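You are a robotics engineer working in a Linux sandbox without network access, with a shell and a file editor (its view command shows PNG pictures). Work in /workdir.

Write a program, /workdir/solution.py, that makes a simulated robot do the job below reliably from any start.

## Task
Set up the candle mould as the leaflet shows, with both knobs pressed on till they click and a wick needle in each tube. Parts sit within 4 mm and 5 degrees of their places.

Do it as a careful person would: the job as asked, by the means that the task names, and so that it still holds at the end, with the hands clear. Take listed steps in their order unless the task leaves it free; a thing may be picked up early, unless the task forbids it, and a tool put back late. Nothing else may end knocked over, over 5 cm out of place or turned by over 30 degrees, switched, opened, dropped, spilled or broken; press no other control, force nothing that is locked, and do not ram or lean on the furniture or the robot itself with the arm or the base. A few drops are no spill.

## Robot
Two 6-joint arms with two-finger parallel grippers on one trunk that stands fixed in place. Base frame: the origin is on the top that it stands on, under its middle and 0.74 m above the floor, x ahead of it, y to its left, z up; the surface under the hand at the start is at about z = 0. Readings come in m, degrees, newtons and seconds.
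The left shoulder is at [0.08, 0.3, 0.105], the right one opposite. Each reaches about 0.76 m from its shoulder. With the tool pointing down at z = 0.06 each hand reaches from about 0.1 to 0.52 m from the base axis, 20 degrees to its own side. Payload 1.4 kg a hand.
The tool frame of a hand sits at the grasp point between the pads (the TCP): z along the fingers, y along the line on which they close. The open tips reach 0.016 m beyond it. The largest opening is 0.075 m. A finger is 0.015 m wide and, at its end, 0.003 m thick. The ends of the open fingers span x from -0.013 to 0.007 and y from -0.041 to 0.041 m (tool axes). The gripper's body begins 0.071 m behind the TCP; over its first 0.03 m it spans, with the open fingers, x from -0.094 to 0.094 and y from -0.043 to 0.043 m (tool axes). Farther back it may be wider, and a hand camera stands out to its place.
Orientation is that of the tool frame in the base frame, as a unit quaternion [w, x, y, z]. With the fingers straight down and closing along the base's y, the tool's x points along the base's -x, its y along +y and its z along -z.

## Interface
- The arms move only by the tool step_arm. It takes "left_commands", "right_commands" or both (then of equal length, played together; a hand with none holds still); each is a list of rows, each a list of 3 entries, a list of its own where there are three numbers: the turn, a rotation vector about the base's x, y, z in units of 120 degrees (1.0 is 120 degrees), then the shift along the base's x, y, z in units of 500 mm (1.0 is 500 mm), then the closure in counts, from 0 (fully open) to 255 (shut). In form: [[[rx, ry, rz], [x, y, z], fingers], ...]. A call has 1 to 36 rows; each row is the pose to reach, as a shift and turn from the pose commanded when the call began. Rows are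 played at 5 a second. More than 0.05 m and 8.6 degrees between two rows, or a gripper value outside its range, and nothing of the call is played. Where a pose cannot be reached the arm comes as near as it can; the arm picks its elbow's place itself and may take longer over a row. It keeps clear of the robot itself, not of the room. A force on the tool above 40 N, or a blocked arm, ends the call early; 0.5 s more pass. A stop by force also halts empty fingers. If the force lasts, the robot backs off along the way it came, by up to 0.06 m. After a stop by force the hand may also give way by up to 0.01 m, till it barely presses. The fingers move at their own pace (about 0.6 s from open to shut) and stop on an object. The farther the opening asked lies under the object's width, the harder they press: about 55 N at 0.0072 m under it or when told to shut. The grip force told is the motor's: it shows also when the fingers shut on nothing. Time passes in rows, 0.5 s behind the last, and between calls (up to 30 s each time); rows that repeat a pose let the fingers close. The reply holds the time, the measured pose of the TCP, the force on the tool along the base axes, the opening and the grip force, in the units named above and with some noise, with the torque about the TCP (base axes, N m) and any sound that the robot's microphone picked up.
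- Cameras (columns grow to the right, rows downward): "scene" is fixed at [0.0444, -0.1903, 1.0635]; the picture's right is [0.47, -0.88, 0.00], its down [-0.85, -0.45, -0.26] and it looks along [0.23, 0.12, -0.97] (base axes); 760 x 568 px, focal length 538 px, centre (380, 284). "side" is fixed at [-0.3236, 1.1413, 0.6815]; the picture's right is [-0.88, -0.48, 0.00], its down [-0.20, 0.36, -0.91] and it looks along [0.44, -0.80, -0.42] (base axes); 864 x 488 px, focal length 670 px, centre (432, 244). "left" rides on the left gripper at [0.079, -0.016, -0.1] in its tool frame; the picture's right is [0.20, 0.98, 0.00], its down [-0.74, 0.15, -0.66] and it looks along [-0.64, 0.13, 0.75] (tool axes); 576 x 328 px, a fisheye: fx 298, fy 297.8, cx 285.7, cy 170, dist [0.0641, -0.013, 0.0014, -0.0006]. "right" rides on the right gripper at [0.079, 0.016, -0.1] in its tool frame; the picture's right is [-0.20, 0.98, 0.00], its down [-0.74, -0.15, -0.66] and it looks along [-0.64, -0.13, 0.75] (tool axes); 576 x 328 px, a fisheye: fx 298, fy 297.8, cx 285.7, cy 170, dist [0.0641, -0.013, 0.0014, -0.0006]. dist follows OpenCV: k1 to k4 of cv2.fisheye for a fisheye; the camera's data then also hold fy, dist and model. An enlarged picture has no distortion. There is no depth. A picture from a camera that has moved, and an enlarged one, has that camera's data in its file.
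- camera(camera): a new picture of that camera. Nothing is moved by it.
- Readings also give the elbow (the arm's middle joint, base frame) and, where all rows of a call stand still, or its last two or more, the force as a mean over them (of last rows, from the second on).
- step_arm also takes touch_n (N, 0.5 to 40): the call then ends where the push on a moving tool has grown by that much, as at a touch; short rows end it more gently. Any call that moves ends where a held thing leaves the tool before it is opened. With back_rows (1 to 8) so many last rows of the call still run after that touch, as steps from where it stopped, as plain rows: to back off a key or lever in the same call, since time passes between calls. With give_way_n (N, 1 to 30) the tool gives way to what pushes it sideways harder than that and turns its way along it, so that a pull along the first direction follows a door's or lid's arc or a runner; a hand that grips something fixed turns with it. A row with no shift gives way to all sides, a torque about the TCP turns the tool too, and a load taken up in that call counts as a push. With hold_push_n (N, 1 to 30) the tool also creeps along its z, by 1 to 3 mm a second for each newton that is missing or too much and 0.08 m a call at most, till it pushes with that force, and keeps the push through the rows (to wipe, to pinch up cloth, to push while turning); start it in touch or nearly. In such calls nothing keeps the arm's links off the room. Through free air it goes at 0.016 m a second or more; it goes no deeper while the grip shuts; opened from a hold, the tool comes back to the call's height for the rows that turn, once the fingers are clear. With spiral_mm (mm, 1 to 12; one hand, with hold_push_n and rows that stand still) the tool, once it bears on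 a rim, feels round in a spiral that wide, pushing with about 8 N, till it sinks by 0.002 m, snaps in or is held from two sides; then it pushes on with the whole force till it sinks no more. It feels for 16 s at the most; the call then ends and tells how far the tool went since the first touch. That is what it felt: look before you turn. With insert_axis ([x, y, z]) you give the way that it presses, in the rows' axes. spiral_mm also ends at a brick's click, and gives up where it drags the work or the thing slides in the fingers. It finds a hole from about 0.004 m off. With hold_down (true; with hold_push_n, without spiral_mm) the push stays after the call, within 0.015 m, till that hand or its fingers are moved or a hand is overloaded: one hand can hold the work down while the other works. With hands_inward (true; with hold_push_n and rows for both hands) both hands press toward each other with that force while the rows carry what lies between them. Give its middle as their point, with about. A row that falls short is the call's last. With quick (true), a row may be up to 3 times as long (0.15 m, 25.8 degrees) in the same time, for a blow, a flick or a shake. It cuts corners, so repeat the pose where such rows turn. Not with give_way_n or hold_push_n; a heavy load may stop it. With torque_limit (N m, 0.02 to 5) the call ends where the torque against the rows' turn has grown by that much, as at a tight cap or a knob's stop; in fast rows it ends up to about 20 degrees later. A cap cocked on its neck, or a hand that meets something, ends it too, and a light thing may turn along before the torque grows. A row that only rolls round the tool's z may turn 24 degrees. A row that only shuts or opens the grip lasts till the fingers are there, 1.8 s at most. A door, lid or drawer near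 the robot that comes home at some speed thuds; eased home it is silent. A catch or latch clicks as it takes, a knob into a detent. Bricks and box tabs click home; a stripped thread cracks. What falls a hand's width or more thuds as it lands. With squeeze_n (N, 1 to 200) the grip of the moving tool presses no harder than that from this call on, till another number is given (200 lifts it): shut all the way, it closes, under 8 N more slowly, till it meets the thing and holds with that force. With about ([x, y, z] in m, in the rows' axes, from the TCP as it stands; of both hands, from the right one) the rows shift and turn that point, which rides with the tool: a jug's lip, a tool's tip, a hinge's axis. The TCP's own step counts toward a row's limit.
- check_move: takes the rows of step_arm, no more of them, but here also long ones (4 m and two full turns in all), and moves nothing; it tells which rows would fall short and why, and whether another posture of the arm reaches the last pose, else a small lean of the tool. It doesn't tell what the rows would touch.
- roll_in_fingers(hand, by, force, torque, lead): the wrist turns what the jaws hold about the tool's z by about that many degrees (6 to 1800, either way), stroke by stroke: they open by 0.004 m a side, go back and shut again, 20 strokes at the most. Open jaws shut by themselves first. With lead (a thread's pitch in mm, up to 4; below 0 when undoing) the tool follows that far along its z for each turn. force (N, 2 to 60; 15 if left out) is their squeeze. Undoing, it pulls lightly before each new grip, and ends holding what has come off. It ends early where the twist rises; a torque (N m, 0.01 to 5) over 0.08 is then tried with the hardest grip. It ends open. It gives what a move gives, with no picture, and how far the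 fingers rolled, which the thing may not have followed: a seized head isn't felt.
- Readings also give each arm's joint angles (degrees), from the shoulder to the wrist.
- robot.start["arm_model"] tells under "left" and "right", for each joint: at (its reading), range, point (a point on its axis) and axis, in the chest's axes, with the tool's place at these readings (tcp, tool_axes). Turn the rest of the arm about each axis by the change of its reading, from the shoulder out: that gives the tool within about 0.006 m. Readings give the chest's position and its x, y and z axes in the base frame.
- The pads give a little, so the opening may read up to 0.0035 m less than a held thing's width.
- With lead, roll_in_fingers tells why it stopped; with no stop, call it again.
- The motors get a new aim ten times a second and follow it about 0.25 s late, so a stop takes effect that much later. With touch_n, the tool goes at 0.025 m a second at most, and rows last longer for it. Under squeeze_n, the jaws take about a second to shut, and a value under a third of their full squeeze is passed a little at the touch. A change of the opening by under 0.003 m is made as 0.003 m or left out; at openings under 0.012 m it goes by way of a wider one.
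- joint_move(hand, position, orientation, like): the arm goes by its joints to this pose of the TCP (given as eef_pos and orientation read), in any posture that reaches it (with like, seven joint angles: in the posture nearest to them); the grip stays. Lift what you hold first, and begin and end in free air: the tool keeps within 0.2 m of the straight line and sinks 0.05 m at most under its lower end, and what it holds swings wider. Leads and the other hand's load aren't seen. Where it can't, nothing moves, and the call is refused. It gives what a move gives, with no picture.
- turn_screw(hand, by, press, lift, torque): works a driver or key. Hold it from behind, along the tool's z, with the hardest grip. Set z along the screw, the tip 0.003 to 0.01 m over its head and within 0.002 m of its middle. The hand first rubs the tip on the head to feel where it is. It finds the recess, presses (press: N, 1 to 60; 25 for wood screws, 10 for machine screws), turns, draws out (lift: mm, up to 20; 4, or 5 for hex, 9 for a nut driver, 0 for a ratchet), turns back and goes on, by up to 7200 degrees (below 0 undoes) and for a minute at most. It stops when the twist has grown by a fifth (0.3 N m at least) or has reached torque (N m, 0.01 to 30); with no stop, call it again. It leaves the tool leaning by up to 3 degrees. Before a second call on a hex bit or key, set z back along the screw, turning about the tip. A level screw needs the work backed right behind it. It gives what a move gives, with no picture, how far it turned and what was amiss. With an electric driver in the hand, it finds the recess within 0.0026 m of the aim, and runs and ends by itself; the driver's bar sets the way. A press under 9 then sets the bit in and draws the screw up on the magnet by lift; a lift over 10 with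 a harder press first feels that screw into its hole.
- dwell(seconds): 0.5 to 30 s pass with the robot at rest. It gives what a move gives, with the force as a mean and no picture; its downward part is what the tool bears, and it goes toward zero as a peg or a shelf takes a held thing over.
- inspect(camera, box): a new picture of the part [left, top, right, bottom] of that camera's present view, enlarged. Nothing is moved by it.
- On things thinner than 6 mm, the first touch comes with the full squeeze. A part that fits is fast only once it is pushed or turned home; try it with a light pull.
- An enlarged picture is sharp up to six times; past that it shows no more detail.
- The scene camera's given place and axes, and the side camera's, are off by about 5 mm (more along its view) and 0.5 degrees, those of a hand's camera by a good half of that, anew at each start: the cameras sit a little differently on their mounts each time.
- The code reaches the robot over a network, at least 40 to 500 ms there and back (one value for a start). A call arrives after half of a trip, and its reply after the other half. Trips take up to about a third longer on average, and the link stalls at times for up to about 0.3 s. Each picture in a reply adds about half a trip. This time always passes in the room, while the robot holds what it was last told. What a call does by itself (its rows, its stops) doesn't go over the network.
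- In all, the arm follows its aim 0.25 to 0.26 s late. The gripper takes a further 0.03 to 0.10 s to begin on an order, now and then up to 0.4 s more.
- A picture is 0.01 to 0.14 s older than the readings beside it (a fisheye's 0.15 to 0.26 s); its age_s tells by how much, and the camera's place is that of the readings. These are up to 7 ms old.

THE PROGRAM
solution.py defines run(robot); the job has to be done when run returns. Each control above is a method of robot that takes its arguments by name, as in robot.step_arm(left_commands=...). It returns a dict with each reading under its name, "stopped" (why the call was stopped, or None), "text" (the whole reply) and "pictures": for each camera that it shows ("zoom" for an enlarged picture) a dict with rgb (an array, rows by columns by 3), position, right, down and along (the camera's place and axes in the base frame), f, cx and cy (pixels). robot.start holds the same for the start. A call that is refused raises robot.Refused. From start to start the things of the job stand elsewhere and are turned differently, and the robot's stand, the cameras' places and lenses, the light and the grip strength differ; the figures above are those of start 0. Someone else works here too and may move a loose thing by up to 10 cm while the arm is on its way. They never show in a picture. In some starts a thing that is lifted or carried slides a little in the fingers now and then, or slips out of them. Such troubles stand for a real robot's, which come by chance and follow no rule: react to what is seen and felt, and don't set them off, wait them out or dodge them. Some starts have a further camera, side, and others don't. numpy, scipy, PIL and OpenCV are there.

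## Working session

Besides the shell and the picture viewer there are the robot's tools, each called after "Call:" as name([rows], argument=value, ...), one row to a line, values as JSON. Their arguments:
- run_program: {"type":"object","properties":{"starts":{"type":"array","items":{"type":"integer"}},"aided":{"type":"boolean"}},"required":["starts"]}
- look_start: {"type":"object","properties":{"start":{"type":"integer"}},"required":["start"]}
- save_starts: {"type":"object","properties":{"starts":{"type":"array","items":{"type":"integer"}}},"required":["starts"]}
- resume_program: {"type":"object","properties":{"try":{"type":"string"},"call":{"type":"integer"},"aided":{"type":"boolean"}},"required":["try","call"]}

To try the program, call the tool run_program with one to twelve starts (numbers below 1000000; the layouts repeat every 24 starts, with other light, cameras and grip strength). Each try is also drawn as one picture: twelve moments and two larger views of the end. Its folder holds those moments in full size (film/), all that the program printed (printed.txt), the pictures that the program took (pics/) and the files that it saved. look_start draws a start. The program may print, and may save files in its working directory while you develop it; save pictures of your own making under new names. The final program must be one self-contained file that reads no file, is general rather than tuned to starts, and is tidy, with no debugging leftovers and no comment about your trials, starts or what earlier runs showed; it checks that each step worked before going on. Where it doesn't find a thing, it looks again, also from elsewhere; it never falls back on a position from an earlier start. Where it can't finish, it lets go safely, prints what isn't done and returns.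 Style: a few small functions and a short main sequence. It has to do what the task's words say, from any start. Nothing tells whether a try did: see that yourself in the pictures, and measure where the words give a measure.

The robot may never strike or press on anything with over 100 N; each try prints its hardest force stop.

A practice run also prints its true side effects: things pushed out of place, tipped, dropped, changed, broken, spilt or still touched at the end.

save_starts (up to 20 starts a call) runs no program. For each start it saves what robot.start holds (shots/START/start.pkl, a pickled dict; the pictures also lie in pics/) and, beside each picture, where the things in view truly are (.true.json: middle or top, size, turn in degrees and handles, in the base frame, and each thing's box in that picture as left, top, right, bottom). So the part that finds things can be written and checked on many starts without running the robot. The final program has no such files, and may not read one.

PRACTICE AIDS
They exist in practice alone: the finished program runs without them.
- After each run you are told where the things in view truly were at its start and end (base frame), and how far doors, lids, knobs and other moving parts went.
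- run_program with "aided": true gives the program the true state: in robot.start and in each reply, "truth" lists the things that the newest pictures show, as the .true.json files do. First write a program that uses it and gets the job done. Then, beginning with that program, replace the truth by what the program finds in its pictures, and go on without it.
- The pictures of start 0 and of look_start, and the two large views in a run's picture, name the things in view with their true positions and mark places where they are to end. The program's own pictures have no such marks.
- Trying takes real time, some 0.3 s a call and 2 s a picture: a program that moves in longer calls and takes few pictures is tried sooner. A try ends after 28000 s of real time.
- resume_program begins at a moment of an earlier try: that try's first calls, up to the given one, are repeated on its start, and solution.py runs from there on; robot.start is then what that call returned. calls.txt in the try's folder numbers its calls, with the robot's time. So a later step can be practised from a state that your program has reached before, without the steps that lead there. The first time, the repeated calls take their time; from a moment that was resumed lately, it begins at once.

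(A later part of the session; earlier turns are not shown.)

```bash
cd /workdir && ls && wc -l src/*.py hooks.py && cat mk.sh ed.py lg.sh && cat src/a_geometry.py src/b_vision.py
```

```text
ba.py
ba2.py
calib.pkl
calib2.pkl
cam3.pkl
core0.py
dev.py
ed.py
exp1.py
exp2.py
exp3.py
exp4.py
exp5.py
exp6.py
exp7.py
exp8.py
fr.py
hooks.py
kin0.py
km.py
km2.py
km3.py
lg.sh
mk.sh
mont.py
pics
runs
shots
solution.py
src
src_v0
src_v1
start0
t.py
t2.py
t8.py
t8b.py
tp.py
track.pkl
truth.py
ts.py
vw.py
  282 src/a_geometry.py
  184 src/b_vision.py
  149 src/c_kinematics.py
  196 src/d_search.py
  135 src/e_arm.py
  185 src/f_world.py
  114 src/g_plan.py
   66 src/h_travel.py
  224 src/i_job.py
  103 hooks.py
 1638 total
#!/bin/bash
cd /workdir; cat src/[a-z]_*.py > solution.py; [ "$1" = final ] || cat hooks.py >> solution.py; python -c "import ast;ast.parse(open('solution.py').read())" && wc -l solution.py
def sub(p,a,b):
    s=open(p).read();assert a in s,(p,a);open(p,'w').write(s.replace(a,b))
def cut(p,a,b,new):
    s=open(p).read();i=s.index(a);j=s.index(b,i) if b else len(s);open(p,'w').write(s[:i]+new+s[j:])
G,V,K,S,A,W,P,T,J=['/workdir/src/'+n+'.py' for n in 'a_geometry b_vision c_kinematics d_search e_arm f_world g_plan h_travel i_job'.split()]
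H='/workdir/hooks.py'
#!/bin/bash
# lg.sh RUN from-pattern nlines : compact log view
awk "/$2/{f=1} f" /workdir/runs/$1*/log.txt | grep -v "fixtures  ok\|^ *settle" | sed 's/^ *//; s/  */ /g; s/ call [0-9]*$//; s/\[ /[/g' | cut -c1-${4:-150} | head -${3:-60}
"""Sets up the candle mould: rack plate, two knobs, four tubes, four wick needles.

Lengths are in mm and poses are 4 x 4 matrices in the base frame. Each thing is a list of boxes and
cones; these shapes are fitted to the edges in the pictures and are the obstacles for the planner.
"""
import cv2
import numpy as np
from scipy.linalg import block_diag
from scipy.spatial.transform import Rotation

X, Y, Z = np.eye(3)


# ---------------------------------------------------------------- poses

def pose(place=(0, 0, 0), axes=np.eye(3)):
    place, axes = np.asarray(place, float), np.asarray(axes, float)
    result = np.zeros(np.broadcast_shapes(place.shape[:-1], axes.shape[:-2]) + (4, 4))
    result[..., :3, :3], result[..., :3, 3], result[..., 3, 3] = axes, place, 1
    return result


def shift(x=0, y=0, z=0):
    return pose(np.stack(np.broadcast_arrays(x, y, z), -1))


def turn(axis, degrees):
    angle = np.radians(degrees)
    i, j = (axis + 1) % 3, (axis + 2) % 3
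    result = np.tile(np.eye(4), np.shape(angle) + (1, 1))
    result[..., i, i] = result[..., j, j] = np.cos(angle)
    result[..., j, i], result[..., i, j] = np.sin(angle), -np.sin(angle)
    return result


def inverse(frame):
    axes = np.swapaxes(frame[..., :3, :3], -1, -2)
    return pose(-(axes @ frame[..., :3, 3:])[..., 0], axes)


def apply(frame, points):
    return np.asarray(points, float) @ np.swapaxes(frame[..., :3, :3], -1, -2) + (
        frame[..., :3, 3] if np.ndim(points) == 1 else frame[..., None, :3, 3])


def length(vectors):
    return np.linalg.norm(vectors, axis=-1)


def unit(vectors):
    return vectors / (length(vectors)[..., None] + 1e-12)


def twisted(frame, twist, pivot):
    """The frame, turned about the pivot by twist[3:] (radians) and shifted by twist[:3]."""
    spin = Rotation.from_rotvec(twist[..., 3:]).as_matrix()
    return pose(pivot + twist[..., :3] - spin @ pivot, spin) @ frame


def twist_between(start, end):
    spin = Rotation.from_matrix((end @ inverse(start))[..., :3, :3]).as_rotvec()
    return np.concatenate([(end - start)[..., :3, 3], spin], -1)


def along(direction, place):
    """A pose whose z is the direction, with its y level."""
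    z = unit(np.asarray(direction, float))
    y = unit(np.cross(Z, z)) if abs(z[2]) < 0.99999 else Y
    return pose(place, np.c_[np.cross(y, z), y, z])


# ---------------------------------------------------------------- shapes

TABLE, WOOD, PALE, GREEN, BLACK, HOLE, BORE, RED, BLUE, WHITE, CORK, STEEL, UNKNOWN = range(13)
# each colour against the table's, in log units: brightness, red over green, green over blue, and their spreads
TONES = np.array([[0, 0, 0, 0.2, 0.022, 0.025], [0.08, 0.19, 0.2, 0.27, 0.04, 0.06],
                  [0.47, 0.06, 0.15, 0.2, 0.05, 0.055], [-0.36, -0.15, -0.06, 0.2, 0.03, 0.03],
                  [-0.6, -0.06, -0.09, 0.17, 0.025, 0.03], [-1.2, -0.09, -0.08, 0.3, 0.07, 0.07],
                  [-0.56, -0.01, -0.04, 0.3, 0.07, 0.07], [-0.22, 0.62, -0.04, 0.25, 0.2, 0.05],
                  [-0.14, -0.29, -0.49, 0.22, 0.07, 0.08], [0.7, -0.07, -0.06, 0.28, 0.045, 0.055],
                  [0.2, 0.15, 0.18, 0.28, 0.07, 0.07], [0.1, -0.07, -0.07, 0.4, 0.03, 0.035],
                  [-0.5, -0.1, -0.15, 0.3, 0.05, 0.05]], np.float32)
TONE_MIX = np.array([[1 / 3, 1, 0], [1 / 3, -1, 1], [1 / 3, 0, -1]], np.float32)

# a finger in the tool's axes, as (z, least x, most x, thickness)
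FINGER = [(-72, -96, 10, 29), (-58, -92, 9, 29), (-40, -50, 8, 16.5), (-16, -30, 6.7, 8.6), (16, -5.6, 5.4, 2.9)]


def loft(sections, colour, round_=False):
    """Solids that join the given level sections: (z, middle x, middle y, half width in x, half width in y)."""
    return [np.r_[low, high, round_, colour] for low, high in zip(sections, sections[1:]) if high[0] > low[0]]


def box(x, y, z0, z1, half_x, half_y, colour):
    return loft([(z, x, y, half_x, half_y) for z in (z0, z1)], colour)


def lathe(profile, colour, x=0, y=0):
    """Cones round an upright axis, through the given (height, radius) pairs."""
    return loft([(z, x, y, radius, radius) for z, radius in profile], colour, True)


def discs(places, z, radius, colour):
    return [row for x, y in places for row in lathe([(z - 0.2, radius), (z + 0.2, radius)], colour, x, y)]


def tube_shape(radius):
    return (lathe([(0, 3), (28.5, radius), (118, radius)], STEEL)
            + discs([(0, 0)], 118, radius - 2.5, HOLE))


def needle_shape(radius, colour):
    return (lathe([(0, 1), (5, 2), (75.5, 2)], WHITE)
            + lathe([(75.5, radius - 6.7), (78.2, radius - 4.2), (85, radius - 4.2)], CORK)
            + lathe([(85, radius), (89, radius), (89, 7.4), (105, 7.4), (108, 6)], colour))


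def holder_shape(x, y):
    return box(x, y, 0, 8, 58, 72, GREEN) + box(x, y, 8, 50, 58, 58, GREEN)


def finger_shape(gap, colour, sections=FINGER):
    return [row for side in (-1, 1) for row in loft(
        [(z, (back + front) / 2, side * (gap + thick) / 2, (front - back) / 2, thick / 2)
         for z, back, front, thick in sections], colour)]


PEG_Y, THICK_Y, SLIM_Y = 108, 24, 69
POST_TOP, PEG_TOP, PLATE_TOP, TUBE_FOOT, NEST_FLOOR = 75, 100, 87, 10, 8
THICK_NESTS, SLIM_NESTS = [(43, 228), (43, 292)], [(-21, 228), (-21, 292)]
NEEDLE_NESTS = [(x, y) for x in (18, 82) for y in (-292, -228)]
SHAPES = {
    'base': box(0, 0, 0, 8, 40, 145, WOOD) + box(0, 0, 8, 20, 30, 125, WOOD)
    + discs([(0, y) for y in (-SLIM_Y, -THICK_Y, THICK_Y, SLIM_Y)], 20, 7, HOLE)
    + [row for y in (-PEG_Y, PEG_Y) for row in box(0, y, 20, POST_TOP, 21.5, 10.5, WOOD)
       + lathe([(POST_TOP, 4), (PEG_TOP - 3, 4), (PEG_TOP, 2.7)], PALE, 0, y)],
    'tube holder': holder_shape(11, 260) + discs(THICK_NESTS, 50, 17, HOLE) + discs(SLIM_NESTS, 50, 13.5, HOLE),
    'needle holder': holder_shape(50, -260) + discs(NEEDLE_NESTS, 50, 3.3, HOLE),
    'plate rest': box(-102, -47, 0, 11.5, 32, 6, GREEN) + box(-102, 47, 0, 11.5, 32, 6, GREEN)
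    + box(-102, 0, 0, 3, 8, 41, GREEN),
    'leaflet': loft([(0, -95, 0, 1.5, 210), (265, 54, 0, 1.5, 210)], WHITE)
    + loft([(0, 2, 0, 94, 170), (240, 45, 0, 1, 170)], UNKNOWN),
    'plate': box(0, 0, 0, 12, 24, 125, PALE) + discs([(0, -PEG_Y), (0, PEG_Y)], 12, 4.4, BORE)
    + discs([(0, -THICK_Y), (0, THICK_Y)], 12, 16.1, BORE) + discs([(0, -SLIM_Y), (0, SLIM_Y)], 12, 12.6, BORE),
    'knob': lathe([(0, 8.7), (15.5, 8.7), (15.5, 12.9), (25.5, 12.9), (30, 8.5)], BLACK),
    'thick tube': tube_shape(15.5),
    'slim tube': tube_shape(12),
    'red needle': needle_shape(16.5, RED),
    'blue needle': needle_shape(13, BLUE),
}
FIXTURES = ['base', 'tube holder', 'needle holder', 'plate rest']
SHAPES['fixtures'] = [row for name in FIXTURES for row in SHAPES[name]]
CORNERS = np.array([[-1, -1], [1, -1], [1, 1], [-1, 1]])


class Thing:
    """A shape at a pose."""

    def __init__(self, name, frame, shape=None):
        self.name, self.frame = name, frame
        self.shape = np.array(SHAPES[name] if shape is None else shape, float)
        self.low, self.high = self.shape[:, :5], self.shape[:, 5:10]
        self.round, self.colour = self.shape[:, 10] > 0, self.shape[:, 11].astype(int)
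        self.slope = (self.high - self.low) / (self.high - self.low)[:, :1]
        ends = np.vstack([self.low, self.high])
        self.least = np.r_[(ends[:, 1:3] - ends[:, 3:]).min(0), ends[:, 0].min()]
        self.most = np.r_[(ends[:, 1:3] + ends[:, 3:]).max(0), ends[:, 0].max()]
        self.spacing = np.clip(length(self.most - self.least) / 80, 1.2, 4)

    def at(self, frame):
        return Thing(self.name, frame, self.shape)

    @property
    def middle(self):
        return apply(self.frame, (self.least + self.most) / 2)

    @property
    def axis(self):
        return self.frame[:3, 2]

    def distance(self, points, beyond=1e3):
        """Signed distance of the points from the surface; only a lower bound where it is over beyond."""
        local = apply(inverse(self.frame), points)
        result = np.maximum(self.least - local, local - self.most).max(-1)
        near, solid = result < beyond, self.high[:, 0] - self.low[:, 0] > 0.5
        low, high, slope, round_ = self.low[solid], self.high[solid], self.slope[solid], self.round[solid]
        x, y, z = local[near].T[..., None]
        rise = np.clip(z, low[:, 0], high[:, 0]) - low[:, 0]
        mid_x, mid_y, half_x, half_y = (low[:, k] + slope[:, k] * rise for k in range(1, 5))
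        dx, dy = abs(x - mid_x), abs(y - mid_y)
        gaps = ((np.where(round_, np.hypot(dx, dy), dx) - half_x) / np.hypot(1, abs(slope[:, 1]) + abs(slope[:, 3])),
                np.where(round_, -1e3, dy - half_y), np.maximum(low[:, 0] - z, z - high[:, 0]))
        outside = np.sqrt(sum(np.maximum(gap, 0) ** 2 for gap in gaps))
        result[near] = (outside + np.minimum(np.maximum(np.maximum(*gaps[:2]), gaps[2]), 0)).min(-1)
        return result

    def hit(self, eye, rays):
        """For each ray: the distance to the thing, the colour there and the upward part of the normal."""
        start, way = apply(inverse(self.frame), eye), rays @ self.frame[:3, :3] + 1e-9
        level = self.low + self.slope * (start[2] - self.low[:, :1])
        offset, ones = start[:2] - level[:, 1:3], np.ones((len(level), 1))
        normals = np.array([sign * ones * Z for sign in (-1, 1)] + [
            sign * np.eye(3)[k] - (sign * self.slope[:, 1 + k] + self.slope[:, 3 + k])[:, None] * Z
            for k in (0, 1) for sign in (-1, 1)])
        room = np.array([start[2] - self.low[:, 0], self.high[:, 0] - start[2]]
                        + [level[:, 3 + k] - sign * offset[:, k] for k in (0, 1) for sign in (-1, 1)])
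        rate = way @ normals.transpose(0, 2, 1)
        cuts = room[:, None] / rate
        growth, radius = way[:, 2:] * self.slope[:, 3], level[:, 3]
        qa = (way[:, :2] ** 2).sum(1)[:, None] - growth ** 2 + 1e-12
        qb = way[:, :2] @ offset.T - radius * growth
        root = qb * qb - qa * ((offset ** 2).sum(1) - radius ** 2)
        enter, leave = ((-qb + sign * np.sqrt(np.maximum(root, 0))) / qa for sign in (-1, 1))
        enter = np.where(~self.round | ((qa < 0) & (growth < 0)), -1e9, np.where(root < 0, 1e9, enter))
        leave = np.where(~self.round | ((qa < 0) & (growth > 0)), 1e9, leave)
        entries = np.r_[np.where(rate < 0, cuts, -1e9), enter[None]]
        near, face = entries.max(0), entries.argmax(0)
        near[(near > np.minimum(np.where(rate > 0, cuts, 1e9).min(0), leave)) | (near < 0)] = 1e6
        rows, first = np.arange(len(rays)), near.argmin(1)
        near, face = near[rows, first], face[rows, first]
        outward = np.c_[unit(offset[first] + way[:, :2] * near[:, None]), -self.slope[first, 3]]
        normal = unit(np.where(face[:, None] == 6, outward, normals[face % 6, first]))
        return near, self.colour[first], normal @ self.frame[2, :3]

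    def outline(self, eye, spacing):
        """Points on the thing's edges and silhouettes as seen from the eye, and their tangents."""
        eye, lines, rings = apply(inverse(self.frame), eye), [], set()
        for low, high, slope, round_ in zip(self.low, self.high, self.slope, self.round):
            sides = CORNERS
            if round_:
                rings |= {tuple(high), tuple(low if high[0] - low[0] > 0.5 else high)}
                away = eye[:2] - low[1:3]
                ratio = (low[3] + slope[3] * (eye[2] - low[0])) / (length(away) + 1e-9)
                if abs(ratio) >= 1 or high[0] - low[0] < 2:
                    continue
                angle = np.arctan2(away[1], away[0]) + np.array([-1, 1]) * np.arccos(ratio)
                sides = np.c_[np.cos(angle), np.sin(angle)]
            foot, top = (np.c_[end[1:3] + sides * end[3:], np.full(len(sides), end[0])] for end in (low, high))
            lines += zip(foot, top)
            if not round_:
                lines += [*zip(foot, np.roll(foot, 1, 0)), *zip(top, np.roll(top, 1, 0))]
        points, tangents = [], []
        for start, end in lines:
            count = max(int(length(end - start) / spacing), 1)
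            points.append(start + np.outer((np.arange(count) + 0.5) / count, end - start))
            tangents.append(np.tile(unit(end - start), (count, 1)))
        for z, x, y, radius, _ in sorted(rings):
            angle = np.linspace(0, 2 * np.pi, int(8 * radius / spacing) + 6, endpoint=False)
            points.append(np.c_[x + radius * np.cos(angle), y + radius * np.sin(angle), z + 0 * angle])
            tangents.append(np.c_[-np.sin(angle), np.cos(angle), 0 * angle])
        return apply(self.frame, np.vstack(points)), np.vstack(tangents) @ self.frame[:3, :3].T

    def balls(self):
        """Middles and radii of balls that roughly fill the shape, in its own axes."""
        balls = []
        for low, high in zip(self.low, self.high):
            if high[0] - low[0] > 0.5:
                radius = min(low[3] + high[3], low[4] + high[4], max(high[0] - low[0], 6)) / 2
                count = int(np.ceil((high[0] - low[0]) / max(1.5 * radius, 5)))
                for z, x, y, half_x, half_y in low + np.outer((np.arange(count) + 0.5) / count, high - low):
                    size = min(half_x, half_y, radius * 1.3)
                    across = [np.linspace(size - half, half - size, int(np.ceil((half - size) / max(size, 3))) + 1)
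                              for half in (half_x, half_y)]
                    spots = np.array([(dx, dy) for dx in across[0] for dy in across[1]])
                    if high[3] == high[4]:
                        spots *= np.minimum((half_x - size) / (length(spots) + 1e-9), 1)[:, None]
                    balls += [(x + dx, y + dy, z, size) for dx, dy in spots]
        return np.array(balls)


def cast(things, eye, rays):
    """Distance, colour, shade and index of the first thing on each ray; the table's index is -1."""
    near = np.where(rays[:, 2] < -1e-5, -eye[2] / np.minimum(rays[:, 2], -1e-5), 1e5)
    colour, upward, which = np.full(len(rays), TABLE), np.ones(len(rays)), np.full(len(rays), -1)
    for index, thing in enumerate(things):
        rows = np.flatnonzero(length(np.cross(rays, thing.middle - eye)) < length(thing.most - thing.least) / 2)
        if len(rows):
            distance, own, normal = thing.hit(eye, rays[rows])
            first = distance < np.minimum(near[rows], 1e5)
            rows = rows[first]
            near[rows], colour[rows], upward[rows], which[rows] = distance[first], own[first], normal[first], index
    return near, colour, 0.27 * (upward - 1), which


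# ---------------------------------------------------------------- fitting shapes to pictures

class View:
    """An undistorted picture and the pose of its camera."""

    def __init__(self, picture):
        self.rgb, self.f = picture['rgb'], picture['f']
        self.centre = np.array([picture['cx'], picture['cy']]) - 0.5
        self.size = np.array(self.rgb.shape[1::-1])
        axes = np.array([picture[name] for name in ('right', 'down', 'along')]).T
        self.frame = pose(1000 * np.asarray(picture['position']), Rotation.from_matrix(axes).as_matrix())
        self.tone = np.log(self.rgb.astype(np.float32) + 25)
        self.cache = {}

    @property
    def eye(self):
        return self.frame[:3, 3]

    def project(self, points):
        local = apply(inverse(self.frame), points)
        return self.centre + self.f * local[..., :2] / np.maximum(local[..., 2:], 1)

    def rays(self, pixels):
        return unit(np.c_[(pixels - self.centre) / self.f, np.ones(len(pixels))]) @ self.frame[:3, :3].T

    def shows(self, pixels, border=4):
        return ((pixels > border) & (pixels < self.size - 1 - border)).all(-1)

    def slopes(self, blur):
        """The picture's gradients along its columns and rows, as the height of the step that they stand for."""
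        if blur not in self.cache:
            soft = cv2.GaussianBlur(self.tone, (0, 0), blur)
            self.cache[blur] = [cv2.Sobel(soft, -1, *order, scale=np.hypot(blur, 1) * 2.5 / 8)
                                for order in ((1, 0), (0, 1))]
        return self.cache[blur]


def sample(image, pixels):
    return cv2.remap(image, pixels.astype(np.float32), None, cv2.INTER_LINEAR)


class Edges:
    """The edges of some things that a view should show, each with the change of colour across it."""

    def __init__(self, view, things, others, spacing):
        outlines = [thing.outline(view.eye, spacing) for thing in things]
        points, tangents = (np.vstack(part) for part in zip(*outlines))
        pixels = view.project(points)
        inside = view.shows(pixels) & ((points - view.eye) @ view.frame[:3, 2] > 25)
        points, tangents, pixels = points[inside], tangents[inside], pixels[inside]
        normals = unit(view.project(points + 0.1 * tangents) - pixels) @ [[0, 1], [-1, 0]]
        depth = length(points - view.eye)
        step = normals * np.maximum(1.2, 0.45 * view.f / depth)[:, None]
        rays = view.rays(np.vstack([pixels - step, pixels + step]))
        near, colour, shade, which = (part.reshape(2, -1) for part in cast(things + others, view.eye, rays))
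        contrast = np.diff(TONES[colour, :3] @ np.linalg.inv(TONE_MIX) + shade[..., None], axis=0)[0]
        shiny = (colour == STEEL).any(0) & (colour != HOLE).all(0)
        clear = np.where(shiny, (colour[0] != colour[1]) | (abs(near[0] - near[1]) > 15), length(contrast) > 0.15)
        own = (which >= 0) & (which < len(things))
        keep = clear & (near.min(0) > depth - np.where(own.all(0), 5, 7)) & own.any(0) & (colour != UNKNOWN).all(0)
        self.view, self.points, self.normals = view, points[keep], normals[keep].astype(np.float32)
        self.contrast, self.shiny = unit(contrast[keep]).astype(np.float32), shiny[keep]
        self.weight = np.where(shiny, 1, np.clip(length(contrast) / 0.6, 0.3, 1))[keep]

    def strength(self, pixels, blur):
        """How well the picture shows each edge at these pixels (trials by edges)."""
        across = sum(sample(slope, pixels) * self.normals[:, axis, None]
                     for axis, slope in enumerate(self.view.slopes(blur)))
        return np.where(self.shiny, length(across), (across * self.contrast).sum(-1))

    def motion(self, twists, pivot):
        """How each of the twists moves the edges in the picture."""
        moves = twists[:, None, :3] + np.cross(twists[:, None, 3:], self.points - pivot)
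        return (self.view.project(self.points + moves * 0.01) - self.view.project(self.points)) / 0.01


def rough_search(edges, freedom, pivot, trials):
    """The mix of the freedom's twists that lays the edges best on the picture, by annealed sampling."""
    random = np.random.default_rng(0)
    pixels, motion = edges.view.project(edges.points), edges.motion(freedom, pivot)
    sway = np.sqrt((motion ** 2).sum(-1).mean(-1))
    tries = random.normal(size=(trials, len(freedom))) * 1.2
    tries[0] = 0
    for blur in [size for size in (8, 5, 3, 2) if size < length(sway) / 2] + [1.2, 1.2]:
        moved = pixels + np.tensordot(tries, motion, 1)
        strength = edges.strength(moved, blur)
        score = strength / (abs(strength) + 0.25) @ edges.weight / edges.weight.sum() - 0.004 * (tries ** 2).sum(1)
        best = tries[np.argsort(-score)[:24]]
        spread = np.minimum(blur / (sway + 1e-9), 1) * random.choice([0.25, 0.6], (600, 1))
        tries = np.vstack([best, best[np.arange(600) ** 2 * 24 // 600 ** 2] + random.normal(size=spread.shape) * spread])
    return best[0]


def nearest_edges(edges, pixels, reach):
    """For each edge, the offset along its normal of the best step in the picture, and that step's height."""
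    offsets = np.arange(-reach - 1, reach + 1.1, 0.5)
    strength = edges.strength(pixels + offsets[:, None, None] * edges.normals, 0.9)
    before, middle, after = strength[:-2], strength[1:-1], strength[2:]
    peaks = np.where((middle > before) & (middle >= after), np.maximum(middle, 0), 0)
    nearness = np.exp(-0.5 * (offsets[1:-1, None] / reach) ** 2)
    best = (peaks / (peaks + 0.3) * nearness).argmax(0), np.arange(len(pixels))
    bend = np.minimum(before[best] - 2 * middle[best] + after[best], -1e-6)
    return offsets[1:-1][best[0]] + np.clip(0.25 * (before[best] - after[best]) / bend, -0.3, 0.3), peaks[best]


class Fit:
    """Moves some things together, by a mix of the freedom's twists, till their edges lie on the view's.

    motion is the move found, quality the share of edges that the picture bears out, seen the length of edge
    in view, and information the inverse covariance of the mix as the picture alone gives it.
    """

    def __init__(self, view, things, others, freedom, pivot, spacing=3, trials=2000):
        self.mix, self.information = np.zeros(len(freedom)), np.zeros((len(freedom),) * 2)
        self.motion, self.quality, self.seen = np.eye(4), 0, 0
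        for stage, reaches in enumerate(([], [5, 3], [3, 2, 2, 1.5])):
            placed = [thing.at(self.motion @ thing.frame) for thing in things]
            self.edges = edges = Edges(view, placed, others, spacing * (1.6 if stage == 0 else 1))
            if len(edges.points) < 8:
                return
            if stage == 0 and trials:
                self.mix = rough_search(edges, freedom, pivot, trials)
            start, pixels = self.mix, view.project(edges.points)
            motion = edges.motion(freedom, apply(self.motion, pivot))
            jacobian = (motion * edges.normals).sum(-1).T
            for reach in reaches:
                offset, height = nearest_edges(edges, pixels + np.tensordot(self.mix - start, motion, 1), reach)
                weight = edges.weight * height / (height + 0.15) / (1 + (2.5 * offset / reach) ** 2) ** 2
                self.information = jacobian.T * weight @ jacobian
                self.mix = self.mix + np.linalg.solve(self.information + np.eye(len(freedom)),
                                                      jacobian.T * weight @ offset - self.mix)
            self.motion = twisted(np.eye(4), self.mix @ freedom, pivot)
        self.found = (abs(offset) < 1.3) & (height > 0.1)
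        self.quality, self.seen = np.average(self.found, weights=edges.weight), edges.weight.sum() * spacing


def freedom(place, degrees, axes=np.eye(3)):
    """Twists as large as the expected errors of a pose: shifts along the axes and turns about them."""
    sizes = np.r_[np.broadcast_to(place, 3), np.radians(np.broadcast_to(degrees, 3))]
    return (np.kron(np.eye(2), axes.T) * sizes[:, None])[sizes > 0]


class Belief:
    """All that is known only roughly, as one Gaussian. Each unknown is scaled to a first spread of one."""

    def __init__(self):
        self.mean, self.spread = np.zeros(0), np.zeros((0, 0))

    def block(self, size):
        """Adds so many unknowns and tells where they stand."""
        self.mean, self.spread = np.r_[self.mean, np.zeros(size)], block_diag(self.spread, np.eye(size))
        return slice(len(self.mean) - size, len(self.mean))

    def forget(self, block, keep=0):
        scale = np.ones(len(self.mean))
        scale[block] = keep
        self.mean, self.spread = self.mean * scale, self.spread * np.outer(scale, scale) + np.diag(1 - scale ** 2)

    def observe(self, view, cameras, places, shape, others, needed=0.5, slack=freedom(0.15, 0.05), trials=2000):
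        """Learns from the edges of a shape in a view, and tells whether they fit as well as needed.

        cameras and places give the poses of the camera and of the shape for any values of the unknowns,
        and others gives the things round about.
        """
        prior = self.mean
        for count in (trials, 0):
            states = self.mean + 1e-3 * np.eye(len(prior) + 1, len(prior), -1)
            eyes, frames = np.broadcast_arrays(cameras(states), places(states), states[:, :1, None])[:2]
            view.frame, thing = eyes[0], Thing('sought', frames[0], shape)
            pivot = shift(*thing.middle)
            effect = 1e3 * twist_between(pivot, (eyes[0] @ inverse(eyes) @ frames @ inverse(frames[0]) @ pivot)[1:])
            room = np.linalg.cholesky(effect.T @ self.spread @ effect + slack.T @ slack).T
            fit = Fit(view, [thing], others(), room, thing.middle, thing.spacing, count)
            if fit.quality < needed * (0.7 if count else 1):
                self.mean, view.frame = prior, cameras(prior)
                return False
            effect, trust = effect @ np.linalg.inv(room), fit.information / 5
            gain = self.spread @ effect @ np.linalg.inv(trust + np.eye(6))
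            self.mean = prior + gain @ ((trust + np.eye(6) / 5) @ fit.mix - trust @ ((prior - self.mean) @ effect))
        spread = self.spread - gain @ trust @ effect.T @ self.spread
        self.spread, view.frame = (spread + spread.T) / 2, cameras(self.mean)
        return True
```

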